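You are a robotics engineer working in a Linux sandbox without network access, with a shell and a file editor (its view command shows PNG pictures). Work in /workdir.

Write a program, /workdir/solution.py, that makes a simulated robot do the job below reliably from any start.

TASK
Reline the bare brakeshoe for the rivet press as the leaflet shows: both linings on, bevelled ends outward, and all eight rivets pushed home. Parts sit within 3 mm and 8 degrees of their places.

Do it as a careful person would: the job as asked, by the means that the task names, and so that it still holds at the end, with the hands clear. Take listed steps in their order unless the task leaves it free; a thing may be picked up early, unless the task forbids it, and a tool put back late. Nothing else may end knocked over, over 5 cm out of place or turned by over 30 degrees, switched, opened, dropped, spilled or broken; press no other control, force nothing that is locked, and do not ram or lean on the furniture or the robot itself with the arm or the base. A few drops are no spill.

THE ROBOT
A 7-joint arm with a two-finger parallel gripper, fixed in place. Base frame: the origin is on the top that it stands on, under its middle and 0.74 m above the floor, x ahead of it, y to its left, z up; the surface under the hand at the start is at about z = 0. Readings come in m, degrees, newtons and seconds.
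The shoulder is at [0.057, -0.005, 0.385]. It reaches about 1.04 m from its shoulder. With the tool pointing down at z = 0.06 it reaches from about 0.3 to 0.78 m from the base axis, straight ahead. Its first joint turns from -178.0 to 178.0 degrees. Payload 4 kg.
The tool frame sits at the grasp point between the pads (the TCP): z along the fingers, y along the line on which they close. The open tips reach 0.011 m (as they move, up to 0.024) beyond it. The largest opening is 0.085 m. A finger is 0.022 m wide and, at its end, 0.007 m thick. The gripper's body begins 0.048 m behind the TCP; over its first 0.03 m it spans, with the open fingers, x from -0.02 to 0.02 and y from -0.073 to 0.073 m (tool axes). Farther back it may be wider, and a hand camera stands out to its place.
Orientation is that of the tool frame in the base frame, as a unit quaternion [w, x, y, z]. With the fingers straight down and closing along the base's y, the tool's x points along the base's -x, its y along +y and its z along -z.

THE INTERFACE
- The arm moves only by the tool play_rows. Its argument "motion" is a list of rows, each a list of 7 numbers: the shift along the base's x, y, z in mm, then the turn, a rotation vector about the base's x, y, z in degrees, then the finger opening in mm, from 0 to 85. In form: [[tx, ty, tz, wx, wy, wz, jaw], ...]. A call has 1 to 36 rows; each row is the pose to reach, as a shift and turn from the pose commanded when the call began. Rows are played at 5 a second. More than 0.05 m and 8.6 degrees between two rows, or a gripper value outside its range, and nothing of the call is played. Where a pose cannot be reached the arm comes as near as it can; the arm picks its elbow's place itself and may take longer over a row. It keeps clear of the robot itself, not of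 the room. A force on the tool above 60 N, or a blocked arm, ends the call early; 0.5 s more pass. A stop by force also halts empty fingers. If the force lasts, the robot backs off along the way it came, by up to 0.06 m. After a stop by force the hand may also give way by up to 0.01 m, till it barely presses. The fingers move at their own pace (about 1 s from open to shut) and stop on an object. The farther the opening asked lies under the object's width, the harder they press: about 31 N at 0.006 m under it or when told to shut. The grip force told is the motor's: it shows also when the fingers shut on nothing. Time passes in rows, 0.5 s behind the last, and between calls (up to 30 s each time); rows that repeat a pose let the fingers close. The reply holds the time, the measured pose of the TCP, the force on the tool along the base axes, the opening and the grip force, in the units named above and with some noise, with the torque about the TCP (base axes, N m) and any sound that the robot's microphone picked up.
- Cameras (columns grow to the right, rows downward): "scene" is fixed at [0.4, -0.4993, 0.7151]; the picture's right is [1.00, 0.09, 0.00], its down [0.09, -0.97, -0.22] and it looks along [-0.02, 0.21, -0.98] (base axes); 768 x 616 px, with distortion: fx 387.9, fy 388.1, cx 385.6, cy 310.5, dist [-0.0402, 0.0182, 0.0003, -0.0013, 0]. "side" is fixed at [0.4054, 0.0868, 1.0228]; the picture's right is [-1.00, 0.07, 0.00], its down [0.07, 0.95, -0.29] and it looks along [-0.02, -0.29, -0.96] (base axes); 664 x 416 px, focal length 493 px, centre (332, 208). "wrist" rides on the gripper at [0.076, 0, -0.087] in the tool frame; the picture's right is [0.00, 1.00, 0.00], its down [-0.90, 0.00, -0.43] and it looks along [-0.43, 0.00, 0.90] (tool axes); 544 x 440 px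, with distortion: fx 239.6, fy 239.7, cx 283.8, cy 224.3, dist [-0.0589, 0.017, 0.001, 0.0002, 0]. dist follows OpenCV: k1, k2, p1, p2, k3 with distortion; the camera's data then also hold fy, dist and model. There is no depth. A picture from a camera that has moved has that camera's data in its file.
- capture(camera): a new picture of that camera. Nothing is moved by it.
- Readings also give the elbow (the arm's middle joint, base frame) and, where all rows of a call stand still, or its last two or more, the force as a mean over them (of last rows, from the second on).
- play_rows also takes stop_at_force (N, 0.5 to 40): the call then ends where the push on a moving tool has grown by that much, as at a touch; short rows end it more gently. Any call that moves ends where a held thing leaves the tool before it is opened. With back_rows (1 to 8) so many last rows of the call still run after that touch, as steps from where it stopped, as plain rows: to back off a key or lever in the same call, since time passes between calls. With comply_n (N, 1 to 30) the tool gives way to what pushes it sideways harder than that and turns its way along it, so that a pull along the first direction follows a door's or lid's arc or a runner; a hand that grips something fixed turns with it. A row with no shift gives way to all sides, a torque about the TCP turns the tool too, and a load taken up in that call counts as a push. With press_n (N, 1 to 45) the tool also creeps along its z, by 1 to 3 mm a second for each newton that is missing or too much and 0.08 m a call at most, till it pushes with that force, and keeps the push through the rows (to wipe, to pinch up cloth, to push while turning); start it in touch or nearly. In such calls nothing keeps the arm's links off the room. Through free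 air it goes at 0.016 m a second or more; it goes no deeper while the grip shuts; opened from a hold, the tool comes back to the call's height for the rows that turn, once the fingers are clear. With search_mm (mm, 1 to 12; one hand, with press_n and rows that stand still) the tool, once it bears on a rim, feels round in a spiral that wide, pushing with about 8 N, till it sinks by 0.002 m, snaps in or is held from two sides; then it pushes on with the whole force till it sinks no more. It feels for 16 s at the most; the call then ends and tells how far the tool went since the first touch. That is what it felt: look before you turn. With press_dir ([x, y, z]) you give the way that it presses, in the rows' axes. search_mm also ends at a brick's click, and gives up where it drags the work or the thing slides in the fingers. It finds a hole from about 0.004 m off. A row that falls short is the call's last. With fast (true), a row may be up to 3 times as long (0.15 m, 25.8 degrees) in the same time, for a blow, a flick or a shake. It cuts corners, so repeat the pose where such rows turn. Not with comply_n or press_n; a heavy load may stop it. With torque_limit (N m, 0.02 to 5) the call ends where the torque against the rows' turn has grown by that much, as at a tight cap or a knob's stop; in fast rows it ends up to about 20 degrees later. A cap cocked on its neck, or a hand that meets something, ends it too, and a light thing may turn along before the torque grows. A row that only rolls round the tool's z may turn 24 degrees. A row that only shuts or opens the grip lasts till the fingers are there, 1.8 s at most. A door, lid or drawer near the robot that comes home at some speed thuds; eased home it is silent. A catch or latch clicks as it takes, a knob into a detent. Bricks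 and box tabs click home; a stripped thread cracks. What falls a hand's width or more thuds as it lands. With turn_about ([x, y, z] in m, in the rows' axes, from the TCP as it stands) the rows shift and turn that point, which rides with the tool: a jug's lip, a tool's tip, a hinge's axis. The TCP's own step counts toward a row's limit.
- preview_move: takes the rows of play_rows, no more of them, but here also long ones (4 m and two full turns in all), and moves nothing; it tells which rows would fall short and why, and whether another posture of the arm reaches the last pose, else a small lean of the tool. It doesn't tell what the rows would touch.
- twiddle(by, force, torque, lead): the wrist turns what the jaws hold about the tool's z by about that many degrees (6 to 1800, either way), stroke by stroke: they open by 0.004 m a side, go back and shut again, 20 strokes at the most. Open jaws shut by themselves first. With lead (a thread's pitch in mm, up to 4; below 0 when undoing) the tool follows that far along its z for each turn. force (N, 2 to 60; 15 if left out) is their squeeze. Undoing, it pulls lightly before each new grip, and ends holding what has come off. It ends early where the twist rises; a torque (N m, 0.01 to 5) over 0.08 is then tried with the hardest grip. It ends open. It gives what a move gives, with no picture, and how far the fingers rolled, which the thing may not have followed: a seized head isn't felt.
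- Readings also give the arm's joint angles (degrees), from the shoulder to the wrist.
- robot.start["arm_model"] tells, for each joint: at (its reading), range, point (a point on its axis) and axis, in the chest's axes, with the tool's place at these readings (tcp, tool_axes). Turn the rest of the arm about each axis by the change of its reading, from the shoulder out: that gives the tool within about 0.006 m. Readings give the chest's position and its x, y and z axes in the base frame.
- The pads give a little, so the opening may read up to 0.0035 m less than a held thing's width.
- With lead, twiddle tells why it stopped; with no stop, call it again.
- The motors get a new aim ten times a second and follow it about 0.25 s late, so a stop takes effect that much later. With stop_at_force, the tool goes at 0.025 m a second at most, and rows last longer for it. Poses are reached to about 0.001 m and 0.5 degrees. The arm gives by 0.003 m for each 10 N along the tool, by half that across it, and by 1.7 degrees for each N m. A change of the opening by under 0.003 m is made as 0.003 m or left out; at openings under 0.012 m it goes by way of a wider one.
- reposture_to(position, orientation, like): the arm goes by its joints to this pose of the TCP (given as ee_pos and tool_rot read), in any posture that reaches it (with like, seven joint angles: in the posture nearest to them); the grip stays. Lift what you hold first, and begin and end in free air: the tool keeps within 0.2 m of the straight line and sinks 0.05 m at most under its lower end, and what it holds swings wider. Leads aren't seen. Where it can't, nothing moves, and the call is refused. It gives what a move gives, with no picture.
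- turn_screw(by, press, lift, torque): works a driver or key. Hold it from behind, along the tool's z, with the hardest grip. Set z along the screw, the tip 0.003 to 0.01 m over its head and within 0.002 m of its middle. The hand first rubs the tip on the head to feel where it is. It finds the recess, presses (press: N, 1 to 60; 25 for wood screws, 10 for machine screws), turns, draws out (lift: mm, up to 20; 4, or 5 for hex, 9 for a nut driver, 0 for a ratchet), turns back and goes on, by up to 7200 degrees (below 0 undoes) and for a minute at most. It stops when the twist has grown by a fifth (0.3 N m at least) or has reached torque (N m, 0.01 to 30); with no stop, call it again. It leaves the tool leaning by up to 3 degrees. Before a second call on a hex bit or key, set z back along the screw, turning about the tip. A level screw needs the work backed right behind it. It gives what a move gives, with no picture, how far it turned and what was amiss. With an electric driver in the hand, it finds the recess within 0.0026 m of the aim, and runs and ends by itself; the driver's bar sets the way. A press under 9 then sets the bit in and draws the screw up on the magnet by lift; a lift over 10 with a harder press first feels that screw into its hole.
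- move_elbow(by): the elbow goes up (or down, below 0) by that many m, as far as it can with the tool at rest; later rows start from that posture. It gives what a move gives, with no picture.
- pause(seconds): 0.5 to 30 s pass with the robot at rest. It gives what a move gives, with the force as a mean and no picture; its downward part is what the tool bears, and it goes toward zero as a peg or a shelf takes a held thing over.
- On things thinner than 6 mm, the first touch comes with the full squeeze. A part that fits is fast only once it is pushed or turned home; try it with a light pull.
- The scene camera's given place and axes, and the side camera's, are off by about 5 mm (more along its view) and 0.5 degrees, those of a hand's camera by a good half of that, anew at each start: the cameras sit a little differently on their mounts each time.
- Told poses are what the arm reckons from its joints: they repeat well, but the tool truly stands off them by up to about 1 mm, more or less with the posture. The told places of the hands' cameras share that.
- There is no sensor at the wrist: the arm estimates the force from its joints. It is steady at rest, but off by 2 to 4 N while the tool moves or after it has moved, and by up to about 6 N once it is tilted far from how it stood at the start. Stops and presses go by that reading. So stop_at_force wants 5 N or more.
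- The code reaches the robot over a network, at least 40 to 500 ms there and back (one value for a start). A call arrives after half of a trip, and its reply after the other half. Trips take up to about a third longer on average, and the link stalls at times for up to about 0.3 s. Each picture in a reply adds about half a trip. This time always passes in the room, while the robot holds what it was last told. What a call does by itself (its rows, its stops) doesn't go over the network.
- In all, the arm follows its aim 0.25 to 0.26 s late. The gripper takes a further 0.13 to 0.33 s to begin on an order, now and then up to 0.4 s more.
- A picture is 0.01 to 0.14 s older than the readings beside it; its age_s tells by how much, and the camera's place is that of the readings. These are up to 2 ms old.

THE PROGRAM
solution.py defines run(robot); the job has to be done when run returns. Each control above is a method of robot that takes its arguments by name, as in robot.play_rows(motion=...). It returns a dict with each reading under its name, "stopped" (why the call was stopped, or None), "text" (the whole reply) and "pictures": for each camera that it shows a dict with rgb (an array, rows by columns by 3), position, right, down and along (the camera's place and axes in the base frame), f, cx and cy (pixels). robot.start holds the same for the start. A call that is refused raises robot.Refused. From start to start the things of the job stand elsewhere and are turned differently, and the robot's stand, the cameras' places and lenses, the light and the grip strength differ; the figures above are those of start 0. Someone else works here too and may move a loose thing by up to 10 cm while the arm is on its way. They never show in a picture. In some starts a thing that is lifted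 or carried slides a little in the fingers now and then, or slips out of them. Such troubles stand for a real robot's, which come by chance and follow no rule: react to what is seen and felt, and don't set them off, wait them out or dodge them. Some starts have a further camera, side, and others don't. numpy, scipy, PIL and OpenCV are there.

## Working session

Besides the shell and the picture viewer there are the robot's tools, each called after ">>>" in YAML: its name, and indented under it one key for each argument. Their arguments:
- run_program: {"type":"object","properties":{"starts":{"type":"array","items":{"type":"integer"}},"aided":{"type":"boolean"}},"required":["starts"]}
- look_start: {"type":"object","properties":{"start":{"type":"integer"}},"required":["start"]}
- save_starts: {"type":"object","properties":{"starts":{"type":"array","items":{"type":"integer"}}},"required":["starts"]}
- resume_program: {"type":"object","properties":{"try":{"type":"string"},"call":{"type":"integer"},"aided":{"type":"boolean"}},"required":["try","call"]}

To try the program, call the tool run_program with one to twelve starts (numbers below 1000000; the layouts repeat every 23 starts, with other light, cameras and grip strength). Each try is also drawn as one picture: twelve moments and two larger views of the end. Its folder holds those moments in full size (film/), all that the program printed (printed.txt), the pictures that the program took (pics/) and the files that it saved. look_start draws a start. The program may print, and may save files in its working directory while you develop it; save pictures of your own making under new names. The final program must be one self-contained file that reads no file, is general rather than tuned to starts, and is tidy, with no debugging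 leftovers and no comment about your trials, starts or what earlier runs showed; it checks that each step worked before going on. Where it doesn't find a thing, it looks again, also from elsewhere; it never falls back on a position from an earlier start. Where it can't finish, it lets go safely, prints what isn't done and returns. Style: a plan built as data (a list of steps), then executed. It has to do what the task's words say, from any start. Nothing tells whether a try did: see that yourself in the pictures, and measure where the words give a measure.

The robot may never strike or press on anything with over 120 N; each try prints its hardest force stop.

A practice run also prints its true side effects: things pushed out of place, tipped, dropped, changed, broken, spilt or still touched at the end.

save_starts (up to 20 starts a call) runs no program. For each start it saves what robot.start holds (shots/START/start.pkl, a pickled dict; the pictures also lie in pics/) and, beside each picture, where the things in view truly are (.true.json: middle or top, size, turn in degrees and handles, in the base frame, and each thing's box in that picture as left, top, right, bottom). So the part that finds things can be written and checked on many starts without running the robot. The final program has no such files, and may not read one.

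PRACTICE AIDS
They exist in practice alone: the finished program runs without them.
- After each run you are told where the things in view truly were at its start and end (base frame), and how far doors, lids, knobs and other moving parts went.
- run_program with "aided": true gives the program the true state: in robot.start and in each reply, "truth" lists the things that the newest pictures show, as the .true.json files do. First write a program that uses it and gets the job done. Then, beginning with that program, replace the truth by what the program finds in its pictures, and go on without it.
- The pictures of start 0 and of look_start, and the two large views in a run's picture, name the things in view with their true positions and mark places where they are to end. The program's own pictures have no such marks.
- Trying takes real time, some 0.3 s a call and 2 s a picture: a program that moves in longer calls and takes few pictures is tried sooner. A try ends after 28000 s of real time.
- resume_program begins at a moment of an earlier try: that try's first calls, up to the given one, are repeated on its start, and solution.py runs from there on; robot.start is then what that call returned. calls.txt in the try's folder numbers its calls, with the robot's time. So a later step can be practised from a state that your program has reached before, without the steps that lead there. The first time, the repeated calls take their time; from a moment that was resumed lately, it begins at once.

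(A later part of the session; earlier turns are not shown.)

```bash
cd /workdir && ls && wc -l src/*.py && cat src/10_base.py src/20_view.py
```

```text
dev
pics
runs
shots
solution.py
src
src_024
start0
view
  161 src/10_base.py
  274 src/20_view.py
   66 src/30_shoe.py
  190 src/40_parts.py
   40 src/45_things.py
  185 src/50_arm.py
  309 src/60_bench.py
  468 src/70_job.py
 1693 total
"""Reline a brakeshoe: left lining, its four rivets, right lining, its four rivets.

Lengths are in mm and angles in degrees. A pose is a 4 x 4 matrix. The frames are:
  board   on the table under the shoe's middle; x along the shoe, y towards the leaflet
  lining  in the middle of its outer face; x towards the bevelled end, z outward
  rivet   in the middle of its head; the shank runs along -z
"""
import contextlib
import copy
import itertools
from collections import Counter
from dataclasses import dataclass, replace

import cv2
import numpy as np
from scipy import ndimage
from scipy.spatial.transform import Rotation

# The parts
BOARD_X, BOARD_Y, BOARD_TOP = 360, (-100, 180), 12
CRADLE_X, CRADLE_Y, CRADLE_TOP = 149.7, 44.6, 24
SHOE_RADIUS, SHOE_TOP, HALF_WIDTH = 165, 95, 28
LINING_RADIUS, LINING_ARC, LINING_SEAT, LINING_RISE = 175, 21.9, 22.5, 23
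BEVEL_START, BEVEL_END, BEVEL_RADIUS = 16.5, 22.35, 169.6
HOLE_ARC, HOLE_Y, HOLE_RADIUS, BORE_RADIUS = 11, 15, 3.3, 6.7
HEAD_RADIUS, HEAD_HALF, SHANK_RADIUS, SHANK_END, CHAMFER = 6, 1.5, 2.5, 21.5, 1.5
RING_RADIUS, RING_TOP = 9.7, 21
RINGS = np.array([(x, y, RING_TOP) for x in (-291, -235, 235, 291) for y in (45, 97)], float)
LEAFLET_HALF, LEAFLET_LENGTH, LEAFLET_LEAN = 210, 305, 30

# The robot
SHOULDER = np.array([60.0, 0.0, 385.0])
UPPER_ARM, FOREARM, HAND_LENGTH = 420.8, 314.4, 309.5
NEAREST, FARTHEST = 252, 720
PAD_HALF, PAD_LENGTH = 11, 37.5
WIDE_OPEN = 85
STANDOFF = 28
FLOOR_DOUBT = 2.5
UP = np.array([0.0, 0.0, 1.0])
POINT_DOWN = np.diag([1.0, -1.0, -1.0, 1.0])


class Setback(Exception):
    """A step did not work this time."""


# ---------------------------------------------------------------- geometry

inv = np.linalg.inv


def norm(v):
    return np.sqrt(np.square(v).sum(-1))


def unit(v):
    v = np.asarray(v, float)
    return v / np.maximum(norm(v), 1e-9)[..., None]


def wrap(angle):
    return (angle + 180) % 360 - 180


def sin(angle):
    return np.sin(np.radians(angle))


def cos(angle):
    return np.cos(np.radians(angle))


def bearing(v):
    return np.degrees(np.arctan2(v[1], v[0]))


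def angle_between(a, b):
    return np.degrees(np.arccos(np.clip(unit(a) @ unit(b), -1, 1)))


def shift(x=0.0, y=0.0, z=0.0):
    pose = np.eye(4)
    pose[:3, 3] = x, y, z
    return pose


def turn(x=0.0, y=0.0, z=0.0):
    pose = np.eye(4)
    pose[:3, :3] = cv2.Rodrigues(np.radians(np.array([x, y, z], float)))[0]
    return pose


def turn_of(pose):
    return Rotation.from_matrix(pose[:3, :3]).as_rotvec(degrees=True)


def at(pose):
    return pose[:3, 3]


def axis(pose):
    return pose[:3, 2]


def carry(pose, points):
    return np.asarray(points, float) @ pose[:3, :3].T + at(pose)


def nudge(pose, change):
    """The pose shifted and turned in its own axes."""
    return pose @ shift(*change[:3]) @ turn(*change[3:])


def swing(a, b):
    """The shortest turn that takes direction a to direction b, as a rotation vector."""
    return unit(np.cross(a, b)) * angle_between(a, b)


def between(start, goal, share):
    """The pose at this share of the direct way from start to goal."""
    rotation = turn(*turn_of(goal @ inv(start)) * share)
    return shift(*(at(start) + (at(goal) - at(start)) * share)) @ rotation @ shift(*-at(start)) @ start


def near(a, b, distance, angle=180):
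    return norm(at(a) - at(b)) <= distance and norm(turn_of(a @ inv(b))) <= angle


def grid(*values):
    return np.stack(np.meshgrid(*values, indexing="ij"), -1).astype(float)


def cloud(*values):
    return grid(*values).reshape(-1, len(values))


def on_arc(radius, angle, y):
    return np.stack(np.broadcast_arrays(radius * sin(angle), y, radius * cos(angle)), -1).astype(float)


SHOE_AXIS = shift(z=SHOE_TOP - SHOE_RADIUS)


def lining_seat(side):
    """Where a lining belongs, in the board's frame; side is -1 (left) or 1 (right)."""
    return SHOE_AXIS @ turn(z=90 - 90 * side) @ turn(y=LINING_SEAT) @ shift(z=LINING_RADIUS)


def along_lining(angle, y=0.0):
    """A place on a lining's outer face, in the lining's frame."""
    return shift(z=-LINING_RADIUS) @ turn(y=angle) @ shift(y=y, z=LINING_RADIUS)


BORES = [along_lining(a * HOLE_ARC, b * HOLE_Y) for a, b in ((-1, 1), (1, -1), (-1, -1), (1, 1))]


def tip_reach(gap):
    """How far the finger tips reach beyond the grasp point at this opening."""
    return np.sqrt(57.15 ** 2 - (gap / 2 - 5.7) ** 2) - 32.75


# ---------------------------------------------------------------- pictures

class View:
    """A picture with its camera's lens and pose; for the wrist camera also the hand's state."""

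    def __init__(self, picture, tool=None, gap=None, mount=None):
        self.rgb = np.asarray(picture["rgb"], np.float32)
        self.focus = np.array([picture["f"], picture.get("fy", picture["f"])])
        self.centre = np.array([picture["cx"], picture["cy"]]) - 0.5
        self.dist = np.array(picture.get("dist", np.zeros(5)), float)
        self.tool, self.gap = tool, gap
        self.camera = told_camera(picture)
        self.open = np.zeros(self.rgb.shape[:2], np.float32)
        self.open[3:-3, 3:-3] = 1
        if tool is not None:
            self.seat(mount)

    def seat(self, mount):
        """Places the camera on the hand, and blanks what the gripper hides."""
        self.camera = self.tool @ mount
        self.open[3:-3, 3:-3] = 1
        self.open = self.without(carry(self.tool, hull) for hull in finger_hulls(self.gap)).open

    def without(self, hulls):
        """The picture with these convex things blanked."""
        view = copy.copy(self)
        view.open = self.open.copy()
        for hull in hulls:
            cv2.fillConvexPoly(view.open, cv2.convexHull(np.round(self.project(hull)).astype(np.int32)), 0)
        return view

    def project(self, points, camera=None):
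        camera = self.camera if camera is None else camera
        local = (points - at(camera)) @ camera[:3, :3]
        depth = np.maximum(local[..., 2], 1)
        x, y = np.clip(local[..., 0] / depth, -9, 9), np.clip(local[..., 1] / depth, -9, 9)
        r2 = np.minimum(x * x + y * y, 4)
        k1, k2, p1, p2, k3 = self.dist
        gain = 1 + r2 * (k1 + r2 * (k2 + r2 * k3))
        bent = (x * gain + 2 * p1 * x * y + p2 * (r2 + 2 * x * x), y * gain + p1 * (r2 + 2 * y * y) + 2 * p2 * x * y)
        return np.stack(bent, -1) * self.focus + self.centre

    def rays(self, pixels):
        """The slopes of the pixels' rays in the camera's frame."""
        return cv2.undistortPoints(((pixels - self.centre) / self.focus)[:, None], np.eye(3), self.dist)[:, 0]

    def read(self, layer, points):
        """A layer's values at these points, and whether the picture shows them."""
        pixels = self.project(points)
        return sample(layer, pixels), sample(self.open, pixels) > 0.99

    def blueness(self):
        red, _, blue = cv2.split(cv2.GaussianBlur(self.rgb, (0, 0), 1))
        return (blue - red) / (blue + red + 10)

    def tints(self):
        """For each pixel its yellowness, its redness and its brightness."""
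        red, green, blue = cv2.split(np.log(cv2.GaussianBlur(self.rgb, (0, 0), 0.8) + 8))
        return np.dstack([green - blue, red - green, green])

    def lightness(self):
        return np.log(self.rgb.mean(2) + 10)


def told_camera(picture):
    pose = shift(*np.array(picture["position"]) * 1000)
    left, _, right = np.linalg.svd(np.c_[picture["right"], picture["down"], picture["along"]])
    pose[:3, :3] = left @ right
    return pose


def finger_hulls(gap):
    """Corners of the convex pieces of the gripper that the wrist camera sees."""
    tip, half = tip_reach(gap), gap / 2
    hulls = [cloud((-22, 22), (-75, 75), (-75, -46))]
    for side in (-1, 1):
        pieces = (cloud((-11.5, 11.5), (half - 0.3, half + 8.5), (tip - 40, tip + 1)),
                  cloud((-9, 9), (half, half + 16), (tip - 40, tip - 3)),
                  np.r_[cloud((-16, 16), (half, half + 22), (tip - 50, tip - 35)),
                        cloud((-21, 21), (4, 75), (-70, -60)),
                        cloud((-16, 16), (half + 36,), (tip - 42,))])
        hulls += [piece * (1, side, 1) for piece in pieces]
    return hulls


def sample(layer, pixels):
    if layer.ndim == 3:
        return np.stack([sample(layer[..., k], pixels) for k in range(layer.shape[2])], -1)
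    return ndimage.map_coordinates(layer, [pixels[..., 1], pixels[..., 0]], order=1, mode="nearest")


def vote(views, layers, points):
    """The mean of the layers at these points over the pictures that show them, and the number of those."""
    values, seen = np.array([view.read(layer, points) for view, layer in zip(views, layers)]).swapaxes(0, 1)
    return (values * seen).sum(0) / np.maximum(seen.sum(0), 1), seen.sum(0)


def ramp(value, low, high):
    return np.clip((value - low) / (high - low), 0, 1)


def disc(width):
    return cv2.getStructuringElement(cv2.MORPH_ELLIPSE, (width, width))


def prominence(layer, width):
    """How far spots that are narrower than this stand out from all round them."""
    ground = cv2.erode(layer, disc(width))
    for _ in range(2 * width):
        ground = np.minimum(cv2.dilate(ground, np.ones((3, 3))), layer)
    return layer - ground


def specks(layer, width):
    """The layer without its patches that are longer than this."""
    _, labels, stats, _ = cv2.connectedComponentsWithStats((layer > 0.15).astype(np.uint8))
    return layer * (stats[:, 2:4].max(1) <= width)[labels]


def peaks(score, spacing, least):
    """The cells of the local maxima of a map, best first."""
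    cells = np.argwhere((score == ndimage.maximum_filter(score, spacing)) & (score > least))
    return sorted(map(tuple, cells), key=lambda cell: -score[cell])


# ---------------------------------------------------------------- edge models
# A model is an array with one row for each edge point: its place, its tangent, the normal of its face,
# the normal of the narrow flank below it, and how squarely (a cosine) the face has to be seen for the
# edge to count. Where a flank is only just in view, its upper edge is lost beside its lower one.

def edge(points, tangents, normals, facing, flank=(0, 0, 0)):
    return np.c_[np.hstack(np.broadcast_arrays(points, tangents, normals, flank)), np.full(len(points), facing)]


def line_edge(a, b, count, normal, facing=0.3, flank=(0, 0, 0)):
    a, b = np.array(a, float), np.array(b, float)
    return edge(np.linspace(a, b, count + 2)[1:-1], unit(b - a), normal, facing, flank)


def arc_edge(radius, angles, y, normal=None, facing=0.35, flank=(0, 0, 0)):
    normal = on_arc(1, angles, 0) if normal is None else normal
    return edge(on_arc(radius, angles, y), on_arc(1, angles + 90, 0), normal, facing, flank)


def circle_edge(radius, count, facing=0.45):
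    angles = np.arange(count) * 360 / count
    spokes = np.c_[cos(angles), sin(angles), 0 * angles]
    return edge(spokes * radius, np.cross(UP, spokes), UP, facing)


def posed(pose, model):
    directions = model[:, 3:12].reshape(-1, 3) @ pose[:3, :3].T
    return np.c_[carry(pose, model[:, :3]), directions.reshape(-1, 9), model[:, 12]]


def cradle_model():
    edges = []
    for a in (-1, 1):
        edges.append(line_edge((a * CRADLE_X, -CRADLE_Y, CRADLE_TOP), (a * CRADLE_X, CRADLE_Y, CRADLE_TOP), 16, UP))
        edges += [line_edge((a * CRADLE_X, b, CRADLE_TOP), (a * 100, b, CRADLE_TOP), 9, UP) for b in (-CRADLE_Y, CRADLE_Y)]
    return np.vstack(edges)


def shoe_model():
    edges = [posed(SHOE_AXIS, arc_edge(SHOE_RADIUS, np.linspace(-42, 42, 50), y)) for y in (-HALF_WIDTH, HALF_WIDTH)]
    for side, bore in itertools.product((-1, 1), BORES):
        edges.append(posed(lining_seat(side) @ bore @ shift(z=SHOE_RADIUS - LINING_RADIUS), circle_edge(HOLE_RADIUS, 14)))
    return np.vstack(edges + [cradle_model()])


def lining_outline():
    slope, edges = on_arc(1, LINING_ARC + 18, 0), []
    square_end, thin_end = on_arc(1, -LINING_ARC - 90, 0), on_arc(1, LINING_ARC + 90, 0)
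    for radius, angle, *face in ((LINING_RADIUS, -LINING_ARC, on_arc(1, -LINING_ARC, 0), 0.15),
                                 (SHOE_RADIUS, -LINING_ARC, square_end, 0.15),
                                 (BEVEL_RADIUS, BEVEL_END, slope, 0.15, thin_end),
                                 (SHOE_RADIUS, BEVEL_END, thin_end, 0)):
        edges.append(line_edge(on_arc(radius, angle, -HALF_WIDTH), on_arc(radius, angle, HALF_WIDTH), 20, *face))
    for y in (-HALF_WIDTH, HALF_WIDTH):
        flank = (0, np.sign(y), 0)
        bevel = on_arc(LINING_RADIUS, BEVEL_START, y), on_arc(BEVEL_RADIUS, LINING_ARC, y)
        edges += [arc_edge(LINING_RADIUS, np.linspace(1 - LINING_ARC, BEVEL_START - 0.5, 30), y, flank=flank),
                  arc_edge(SHOE_RADIUS, np.linspace(1 - LINING_ARC, LINING_ARC - 1, 30), y, flank, 0),
                  line_edge(*bevel, 6, slope, 0.15, flank)]
    return posed(shift(z=-LINING_RADIUS), np.vstack(edges))


def pad_model(gap):
    """The pale side faces of the two finger pads, in the tool's frame."""
    tip, edges = tip_reach(gap), []
    for side in (-1, 1):
        inner, outer = side * (gap / 2 + 1.3), side * (gap / 2 + 6.7)
        edges += [line_edge((PAD_HALF, y, tip), (PAD_HALF, y, tip - PAD_LENGTH), 14, (1, 0, 0)) for y in (inner, outer)]
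        edges.append(line_edge((PAD_HALF, inner, tip - PAD_LENGTH), (PAD_HALF, outer, tip - PAD_LENGTH), 8, (1, 0, 0)))
    return np.vstack(edges)


SHOE_EDGES = shoe_model()
BORE_EDGES = np.vstack([posed(bore, circle_edge(BORE_RADIUS, 18, 0.25)) for bore in BORES])
LINING_EDGES = np.r_[lining_outline(), BORE_EDGES]


@dataclass
class Match:
    """Where a picture shows edges near those of a model."""
    rows: np.ndarray
    pixels: np.ndarray
    across: np.ndarray
    expected: int

    def misses(self, view, points, camera=None):
        return ((view.project(points[self.rows], camera) - self.pixels) * self.across).sum(1)


def match_edges(view, model, reach, contrast=7):
    """Looks for a colour step within reach (pixels) of each visible point of a posed model."""
    pixels = view.project(model[:, :3])
    to_camera = unit(at(view.camera) - model[:, :3])
    face, flank = (to_camera * model[:, 6:9]).sum(1), (to_camera * model[:, 9:12]).sum(1)
    rows = np.flatnonzero((face > model[:, 12]) & ((flank <= 0) | (flank > 0.4)) & (sample(view.open, pixels) > 0.99))
    pixels = pixels[rows]
    along = unit(view.project(model[rows, :3] + 0.3 * model[rows, 3:6]) - pixels)
    across = along[:, ::-1] * (-1, 1)
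    offsets = np.arange(-reach - 1.5, reach + 1.6, 0.5)
    line = pixels[:, None] + across[:, None] * offsets[:, None]
    colours = sum(sample(view.rgb, line + k * along[:, None]) for k in (-0.6, 0.6)) / 2
    steps = norm(colours[:, 4:] - colours[:, :-4])
    offsets, before, step, after = offsets[3:-3], steps[:, :-2], steps[:, 1:-1], steps[:, 2:]
    crest = (step >= before) & (step > after) & (step > contrast) & (sample(view.open, line[:, 3:-3]) > 0.99)
    best = (crest * step * np.exp(-0.5 * (offsets / reach) ** 2)).argmax(1)
    pick = np.arange(len(rows)), best
    offset = offsets[best] + 0.25 * (before - after)[pick] / np.minimum((before - 2 * step + after)[pick], -1e-6)
    found = crest[pick]
    return Match(rows[found], (pixels + across * offset[:, None])[found], across[found], len(rows))


def settle(misses, change, slack, tolerance):
    """A few robust Gauss-Newton steps; slack is how far each unknown may stray from zero."""
    slack = np.maximum(np.array(slack, float), 1e-4)
    error = misses(change)
    slopes = np.stack([(misses(change + step) - error) / 0.01 for step in np.eye(len(change)) * 0.01], 1)
    step = np.zeros(len(change))
    for _ in range(6):
        weighted = slopes.T / (1 + ((error + slopes @ step) / tolerance) ** 2)
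        step = -np.linalg.solve(weighted @ slopes + np.diag(slack ** -2), weighted @ error + change / slack ** 2)
    return change + step


def best_of(fits):
    """The best of several fits; each begins with its pose and its merit."""
    return max(fits, key=lambda fit: fit[1], default=(None, 0))


def edge_support(views, model, contrast=7):
    """The share of a posed model's edges that the pictures confirm."""
    matches = [match_edges(view, model, 1.5, contrast) for view in views]
    misses = np.concatenate([match.misses(view, model[:, :3]) for view, match in zip(views, matches)])
    return np.exp(-0.5 * (misses / 0.7) ** 2).sum() / max(sum(match.expected for match in matches), len(model) / 4)


def fit_edges(views, model, guess, slack, reaches=(6, 4, 3, 2, 1.5)):
    """Fits a model's pose to pictures. Gives the pose and its support."""
    change = np.zeros(6)

    def misses(trial):
        points = carry(nudge(guess, trial), model[:, :3])
        return np.concatenate([match.misses(view, points) for view, match in zip(views, matches)])

    for reach in reaches:
        matches = [match_edges(view, posed(nudge(guess, change), model), reach) for view in views]
        change = settle(misses, change, slack, reach / 4)
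    return nudge(guess, change), edge_support(views, posed(nudge(guess, change), model))
```

```bash
cd /workdir && cat src/70_job.py
```

```text
# ---------------------------------------------------------------- the job

LEFT, RIGHT = -1, 1
SIDE_NAMES = {LEFT: "left", RIGHT: "right"}

# A sight is a point of the board's frame, the camera's distance, bearing and slant from it, and maybe the hand's heading.
SHOE_SIGHTS = [((-40, 0, 80), 200, 180, 20, 180), ((0, 0, 80), 190, 90, 20, 90),
               ((30, 0, 80), 200, 45, 15, 30), ((0, 0, 80), 200, -90, 5, 90)]
SEARCH_AREAS = np.r_[cloud((-290, 0, 290), (-140, 110)), cloud((-470, 470), (-120, 110))]
AREA_HALF = 190

# Where a rivet's end is tried, one after the other, round the place at which its hole is seen.
FEELS = [(0, 0), (1.6, 0), (-1.6, 0), (0, 1.4), (0, -1.4), (3.2, 0), (-3.2, 0), (1.8, 1.4), (1.8, -1.4), (-1.8, 1.4), (-1.8, -1.4)]


def area_sights(x, y):
    side = 1 if x > 0 else -1
    return [((x - 15 * side, y - 110, 20), 240, 90 + 30 * side, 15), ((x, y + 40, 20), 230, 90, 10),
            ((x, y + 40, 20), 230, 90 + 90 * side, 30), ((x, y + 20, 20), 230, -90 - 30 * side, 25)]


def lining_sights(side):
    return [(at(lining_seat(side)) * (0.8, 1, 1), 190, way * (90 - 20 * side), 22) for way in (1, -1)]


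def misfit(lining, side):
    """How far the bores of a lining (in the board's frame) stand beside the shoe's holes, and how far over them."""
    offsets = np.array([at(inv(lining_seat(side) @ bore) @ lining @ bore) for bore in BORES])
    return norm(offsets[:, :2]).max(), abs(offsets[:, 2]).max()


class Job:
    def __init__(self, robot):
        self.arm = Arm(robot)
        self.home = self.goal = self.arm.tool
        self.board = self.tint = None
        self.held = self.grip = None
        self.clutter, self.loose, self.failed = [], [], []
        self.bench_views = []
        self.laid = {}
        self.done = set()

    # Getting about

    def space(self, without=None):
        things = [carry(part.pose, part.body) for part in self.loose if part is not without]
        return Space(self.board, self.clutter + things, self.failed, self.arm.heading())

    def on_board(self, pose):
        return at(inv(self.board) @ pose)

    def free_path(self, goal):
        """The lowest route to a pose that keeps the hand and its load clear."""
        space, boxes = self.space(), hand_boxes(max(self.arm.gap, self.arm.jaw))
        if self.held:
            load = carry(self.grip.pose, self.held.body)
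            boxes = np.vstack([boxes, np.r_[load.min(0), load.max(0), 9]])
        wanted = np.minimum(np.minimum(space.room(self.arm.aim, boxes), space.room(goal, boxes)) - 3, 15)
        for level in range(110, 351, 30):
            path = self.arm.route(goal, level)
            if all((space.room(tool, boxes) >= wanted).all() for tool in path):
                break
        return path

    def untwist(self, goal):
        """Brings the arm into its plain posture. If need be, a flipped wrist is led back through its straight position."""
        for leans in ((22,), (52, 22)):
            for lean in leans:
                if not self.arm.follow(self.free_path(aloft(self.arm.aim, lean))) and self.arm.stopped:
                    raise Setback(self.arm.stopped)
                self.arm.raise_elbow()
            if self.arm.unwind(aloft(goal)) and not self.arm.twisted():
                return

    def travel(self, goal):
        self.arm.raise_elbow()
        self.goal, path = goal, self.free_path(goal)
        if (self.arm.twisted() and not near(self.arm.aim, goal, 60, 45)) or not self.arm.can_follow(path):
            self.untwist(goal)
            path = self.free_path(goal)
        self.arm.go(path)

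    def see(self, sights):
        """Pictures from those of the sights to which the camera can be brought."""
        views, yaw = [], bearing(self.board[:3, 0])
        self.arm.jaw = WIDE_OPEN
        for point, distance, side, slant, *heading in sights:
            tool = self.space().viewpoint(self.arm.mount, carry(self.board, point), distance, yaw + side, slant, *np.add(heading, yaw))
            if tool is not None:
                self.travel(tool)
                views.append(self.arm.look())
        return views

    # Finding things

    def bare(self, views):
        """The pictures without what covers the shoe."""
        hulls = [carry(self.board @ pose, Lining.hull) for pose in self.laid.values()]
        if self.held:
            hulls.append(carry(self.arm.tool @ self.grip.pose, self.held.hull))
        return [view.without(hulls) for view in views]

    def brass(self, views):
        return [Brass(view, self.tint) for view in views]

    def note_clutter(self, views):
        self.bench_views = (self.bench_views + views)[-16:]
        leaflet = leaflet_points(self.bench_views, self.board, self.tint)
        self.clutter = [leaflet if len(leaflet) else self.clutter[0], cloth_points(self.bench_views, self.board)]

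    def find_shoe(self):
        """Finds the shoe roughly in all cameras, then finely from close by."""
        if self.board is not None:
            self.travel(self.home)
        for aside in (0, 25, -25):
            self.arm.move(turn(z=aside) @ self.home, 40)
            overview = [self.arm.look(name) for name in self.arm.cameras]
            for self.board in shoe_guesses(overview, (300, 0), 750, 8):
                wide_leaflet = on_leaflet(np.arange(-BOARD_X, BOARD_X + 1, 20), np.arange(0, 320, 20))
                self.clutter = [carry(self.board @ shift(y=BOARD_Y[1]), wide_leaflet)]
                views = self.see([((0, 0, 60), 300, 90, 3)])
                for guess in shoe_guesses(views, at(self.board), 270, 3)[:1]:
                    self.board = fit_edges(views, SHOE_EDGES, guess, (20, 20, 4, 0.5, 0.5, 5))[0]
                    views += self.see(SHOE_SIGHTS)
                    board, mount, support = calibrate(views, self.board, self.arm.mount)
                    if support > 0.6 - 0.15 * len(self.laid):
                        self.board, self.arm.mount, self.tint = board, mount, board_tint(views, board)
                        self.note_clutter(views)
                        self.clutter.append(cloth_points(views + overview, board))
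                        return
                self.travel(self.home)
        raise Setback("the shoe is nowhere to be seen")

    def survey(self, centre):
        """Finds the loose parts round a place of the board's frame."""
        def inside(part, margin):
            return abs(self.on_board(part.pose)[:2] - centre).max() < AREA_HALF + margin

        def seated(pose):
            radius = norm(at(inv(self.board @ SHOE_AXIS) @ pose))
            return abs(radius - LINING_RADIUS) < 6 and any(near(pose, self.board @ laid, 80) for laid in self.laid.values())

        views = self.see(area_sights(*centre))
        if len(views) < 2:
            return
        linings = [lining for lining in map(Lining, find_linings(views)) if inside(lining, 40) and not seated(lining.pose)]
        maps = self.brass(view.without(SHOE_HULLS) for view in views)
        found = linings + [Rivet(pose) for pose in find_rivets(maps, self.board, centre, AREA_HALF)]
        self.loose = found + [part for part in self.loose if not inside(part, -30) and not any(same(part, new) for new in found)]
        self.note_clutter(views)

    def find_parts(self, side):
        self.survey((295 * side, 60))

    def check_side(self, side):
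        """Looks at one half of the shoe, and notes whether its lining and each of its rivets are in place."""
        views = self.see(lining_sights(side))
        if not views:
            raise Setback("the camera can't be brought over the shoe")
        seat = self.board @ lining_seat(side)
        seen = [Lining(pose) for pose in find_linings(views, [seat]) if near(pose, seat, 45)][:1]
        board = self.confirm_shoe([view.without(carry(lining.pose, lining.hull) for lining in seen) for view in views])
        beside, over = misfit(inv(board) @ seen[0].pose, side) if seen else (np.inf, np.inf)
        riveted = any(Step(Job.insert_rivet, side, bore) in self.done for bore in range(len(BORES)))
        self.loose = [part for part in self.loose if not any(same(part, lining) for lining in seen)]
        if beside < (3 if riveted else 2) and over < 2.8:
            self.laid[side] = inv(self.board) @ seen[0].pose
            self.done.add(Step(Job.lay_lining, side))
            self.check_bores(side, range(len(BORES)), views)
        else:
            self.laid.pop(side, None)
            self.loose += seen
            self.done -= {step for step in PLAN if step.side == side and step.action is not Job.find_parts}

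    def check_bores(self, side, bores, views):
        maps = self.brass(views)
        for bore in bores:
            share = brass_in_bore(maps, self.mouth(side, bore))
            if share is not None and share > 0.4:
                self.done.add(Step(Job.insert_rivet, side, bore))
            elif share is not None:
                self.done -= {Step(Job.insert_rivet, side, bore), Step(Job.push_rivet, side, bore)}

    def confirm_shoe(self, views):
        """The board's pose as these pictures show it; the known one if they show little of it."""
        board, support = fit_edges(self.bare(views), SHOE_EDGES, self.board, (3, 3, 0.1, 0.02, 0.02, 0.5), (4, 3, 2, 1.5))
        if support < 0.2:
            raise Setback("the shoe is not where it was")
        return board if support > 0.55 else self.board

    def confirm_lining(self, side, view):
        """Takes the pose of a lining on the shoe anew from a picture."""
        pose, support = fit_lining([view], self.board @ self.laid[side], (3, 3, 1.5, 0.5, 0.5, 1), (5, 4, 3, 2, 1.5))
        if support < 0.5 or misfit(inv(self.board) @ pose, side)[0] > 4:
            raise Setback("the lining is not where it was")
        self.laid[side] = inv(self.board) @ pose

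    def mouth(self, side, bore):
        return self.board @ self.laid[side] @ BORES[bore]

    # Handling

    def best_move(self, parts, goal):
        """The easiest move with one of these parts, passing over those for which the arm has no posture."""
        for _ in range(4):
            move = cheapest(self.space(part).plan(part, goal, 3) for part in parts)
            if move is None or self.arm.can_reach(move.tool):
                break
            self.failed.append(move.tool)
        return move

    def choose(self, kind, side, goal):
        """The easiest move with a part of this kind: one on the shoe, else one from this side. Searches if need be."""
        def rank(part):
            x, _, z = self.on_board(part.pose)
            return z < 60, x * side < -CRADLE_X

        last_place = self.on_board(self.failed[-1])[:2] if self.failed else (295 * side, 60)
        for area in [None, *sorted(SEARCH_AREAS, key=lambda area: norm(area - last_place))]:
            if area is not None:
                self.survey(area)
            parts = [part for part in self.loose if isinstance(part, kind)]
            for _, group in itertools.groupby(sorted(parts, key=rank), rank):
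                move = self.best_move(list(group), goal)
                if move:
                    return move
        raise Setback(f"no {kind.name} is within reach")

    def check_load(self):
        if abs(self.arm.gap - self.grip.width) > 3.5:
            raise Setback(f"the {self.held.name} is not in the fingers as it should be")

    def pick_up(self, move):
        arm, part, grip = self.arm, move.part, move.grip
        arm.jaw = grip.opening
        self.travel(lifted(move.tool, STANDOFF))
        pose, found = part.refit(arm.look(), self.tint, move.tool @ grip.pose)
        if not found:
            raise Setback(f"the {part.name} is not where it was")
        tool = grip.tool(pose)
        arm.move(lifted(tool, 18))
        arm.touch(lifted(tool, -4 if grip.on_floor else 0), 6 if grip.on_floor else 8)
        if not near(arm.aim, tool, 4.5 if grip.on_floor else 2.5):
            raise Setback(f"the fingers met something beside the {part.name}")
        if arm.stopped:
            arm.move(lifted(arm.aim, 0.6))
        arm.grip(max(grip.width - 12, 0))
        self.loose.remove(part)
        self.held, self.grip = part, replace(grip)
        if arm.touch(lifted(arm.aim, STANDOFF), 15) > 5:
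            self.let_go()
            raise Setback(f"the {part.name} did not come up")
        self.check_load()

    def inspect_load(self):
        """Looks at how the held part sits in the fingers. Gives the picture."""
        self.check_load()
        view = self.arm.look()
        heads = [carry(self.mouth(step.side, step.bore), cylinder(BORE_RADIUS + 1.5, -1, 0))
                 for step in self.done if step.action is Job.insert_rivet]
        pose, found = self.held.refit_held(view.without(heads * isinstance(self.held, Rivet)), self.tint, view.tool @ self.grip.pose)
        if not found:
            raise Setback(f"the {self.held.name} has shifted in the fingers")
        self.grip.pose = inv(view.tool) @ pose
        return view

    def bring(self, goal, height):
        """Carries the held part to this height over the easiest of its goal's poses. Gives that pose and a picture."""
        for _ in range(3):
            target = self.space().placing(self.grip, goal(self.grip))[1]
            if target is None:
                break
            hover = target @ shift(z=height)
            if near(self.arm.aim, self.grip.tool(hover), 20, 25):
                self.arm.move(self.grip.tool(hover))
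            else:
                self.travel(self.grip.tool(hover))
            view = self.inspect_load()
            if near(view.tool @ self.grip.pose, hover, 8, 6):
                return target, view
        raise Setback(f"the {self.held.name} can't be placed as it is held")

    def let_go(self, direction=UP):
        self.arm.grip(min(max(self.grip.opening, self.arm.gap + 8), WIDE_OPEN))
        self.held = self.grip = None
        self.arm.move(shift(*direction * STANDOFF) @ self.arm.aim)

    def lower(self, tool, direction=UP):
        """Sets the held part down at about this pose of the tool, by touch."""
        self.arm.move(shift(*direction * 9) @ tool)
        self.arm.touch(shift(*direction * -8) @ tool)
        self.let_go(direction)

    def put_down(self, stop):
        """Puts the held part on the board, and looks at how it has come to rest."""
        if isinstance(stop, Rivet) and not stop.stands:
            target = self.space().placing(self.grip, stop.alike())[1]
            self.travel(lifted(self.grip.tool(target), STANDOFF))
        else:
            target = self.bring(lambda grip: stop.alike(), STANDOFF)[0]
        self.lower(self.grip.tool(target))
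        self.survey(self.on_board(stop.pose)[:2] - (0, 30))

    def fetch(self, kind, side, goal):
        """Gets a part into the hand with a grip that suits the goal."""
        for _ in range(6):
            move = self.choose(kind, side, goal)
            self.pick_up(move)
            if move.stop is None:
                return
            self.put_down(move.stop)
        raise Setback(f"no good grip on a {kind.name} was found")

    # Assembling

    def lay_lining(self, side):
        """Lays a lining on its holes, a hair inward so that it doesn't ride up on the cradle's end stop."""
        def goal(grip):
            return [] if grip.rough else [board @ lining_seat(side) @ along_lining(-0.2)]

        board = self.board
        self.fetch(Lining, side, goal)
        beside = [self.grip.tool(board @ shift(y=y, z=55) @ lining_seat(side)) for y in (-85, 85)]
        lookout = self.space().easiest([(norm(at(tool) - at(self.arm.aim)) / 200, [tool], tool) for tool in beside], WIDE_OPEN)[1]
        if lookout is not None:
            self.travel(lookout)
            board = self.confirm_shoe([self.inspect_load()])
        seat = self.bring(goal, 16)[0]
        self.lower(self.grip.tool(seat), axis(seat))
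        self.check_side(side)
        if side not in self.laid:
            raise Setback("the lining does not lie on its holes")

    def insert_rivet(self, side, bore):
        def goal(grip):
            suits = protrusion(grip) > 10.5 and not grip.rough
            return spun(self.mouth(side, bore) @ shift(z=SHANK_END - 10)) if suits else []

        arm = self.arm
        self.fetch(Rivet, side, goal)
        for feel in FEELS:
            target, view = self.bring(goal, 24)
            in_bore = inv(self.mouth(side, bore)) @ target
            self.confirm_lining(side, view.without([carry(view.tool @ self.grip.pose, Rivet.hull)]))
            to_hole = at(inv(self.laid[side] @ BORES[bore]) @ lining_seat(side) @ BORES[bore])[:2]
            entry = self.mouth(side, bore) @ shift(*to_hole / 2) @ in_bore @ shift(*feel, 10)
            arm.move(self.grip.tool(entry @ shift(z=5)))
            left = arm.touch(self.grip.tool(entry @ shift(z=1.5 - protrusion(self.grip))))
            self.check_load()
            if left < 2.5:
                return self.let_go(axis(entry))
            arm.move(self.grip.tool(entry @ shift(z=5)))
        raise Setback("the rivet does not find its hole")

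    def push_rivet(self, side, bore):
        """Pushes on the head with shut fingers till they bear on the lining."""
        arm, mouth = self.arm, self.mouth(side, bore)
        tips = [(abs(lean) / 8, between_pads(0, lean, 6 * np.sign(lean), 5 * sin(abs(lean)))) for lean in range(-30, 31, 10)]
        choices = [(drawback, [pose @ shift(z=height) @ inv(tip) for height in (6, STANDOFF)], pose @ inv(tip))
                   for drawback, tip in tips for pose in spun(mouth)]
        tool = self.space().easiest([(drawback + abs(winding(tool) - arm.heading()) / 120, needs, tool)
                                     for drawback, needs, tool in choices], 0)[1]
        if tool is None:
            raise Setback("the rivet's head is out of reach")
        over = shift(*axis(mouth) * STANDOFF) @ tool
        arm.jaw = 0
        self.travel(over)
        for force in (12, 20, 28):
            arm.touch(shift(*axis(mouth) * -12) @ tool, force)
            height = carry(inv(mouth) @ arm.tool, tip_corners(0))[:, 2].min()
            arm.move(over)
            if height < 2:
                break
        arm.grip(60)
        view = arm.look()
        self.confirm_lining(side, view)
        self.check_bores(side, [bore], [view])
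        if height >= 2 or Step(Job.insert_rivet, side, bore) not in self.done:
            raise Setback("the rivet is not home")

    # Setbacks

    def free_hand(self):
        """Backs off, and puts what is still in the fingers down on the board."""
        arm = self.arm
        if self.held and arm.gap < arm.jaw + 2:
            self.held = self.grip = None
        arm.follow(straight(arm.aim, within_reach(lifted(arm.aim, STANDOFF)), 10))
        if self.held:
            space = self.space()
            spots = space.free_spots(self.held) or [self.board @ shift(y=112, z=BOARD_TOP)]
            stops = [pose for stop in self.held.stops(spots) for pose in stop.alike()]
            target = space.placing(self.grip, stops)[1]
            tool = tool_pose(at(spots[0]) + 35 * UP, (0, 0, 0), bearing(spots[0][:3, 0])) if target is None else self.grip.tool(target)
            self.travel(shift(z=40) @ tool)
            arm.touch(shift(z=-15) @ tool)
            self.let_go()

    def recover(self, side):
        """Frees the hand, and looks again at all that a setback may have changed."""
        places = [self.arm.tool]
        self.failed.append(self.goal)
        self.free_hand()
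        if Step(Job.find_shoe) not in self.done:
            return
        if not near(self.arm.tool, places[0], 80):
            places.append(self.arm.tool)
        for place in places:
            self.survey(np.minimum(self.on_board(place)[:2], (np.inf, 80)))
        if norm(self.on_board(places[0])[:2]) < 200:
            self.done.discard(Step(Job.find_shoe))
            self.check_side(side)
            self.done.add(Step(Job.find_shoe))

    def withdraw(self):
        if self.board is not None:
            self.free_hand()
            self.travel(self.home)


@dataclass(frozen=True)
class Step:
    action: object
    side: int = None
    bore: int = None

    def perform(self, job):
        self.action(job, *(value for value in (self.side, self.bore) if value is not None))

    def __str__(self):
        words = [self.action.__name__.replace("_", " "), self.bore is not None and str(self.bore + 1), SIDE_NAMES.get(self.side)]
        return " ".join(filter(None, words))


def make_plan():
    steps = [Step(Job.find_shoe), Step(Job.find_parts, RIGHT), Step(Job.find_parts, LEFT)]
    for side in (LEFT, RIGHT):
        steps.append(Step(Job.lay_lining, side))
        steps += [Step(action, side, bore) for bore in range(len(BORES)) for action in (Job.insert_rivet, Job.push_rivet)]
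    return steps + [Step(Job.check_side, RIGHT), Step(Job.check_side, LEFT)]


PLAN = make_plan()
TRIES = 10


def run(robot):
    job, tries, troubled = Job(robot), Counter(), False
    while (todo := [step for step in PLAN if step not in job.done]) and tries[todo[0]] < TRIES:
        step = todo[0]
        try:
            if troubled:
                troubled = False
                job.recover(step.side)
            else:
                step.perform(job)
                job.done.add(step)
        except (Setback, robot.Refused) as setback:
            print(f"{step}: {setback}")
            tries[step] += 1
            troubled = True
    for _ in range(TRIES):
        try:
            job.withdraw()
            break
        except (Setback, robot.Refused) as setback:
            print(f"withdraw: {setback}")
    print("Not done: " + ", ".join(map(str, todo)) if todo else "The shoe is relined.")
```

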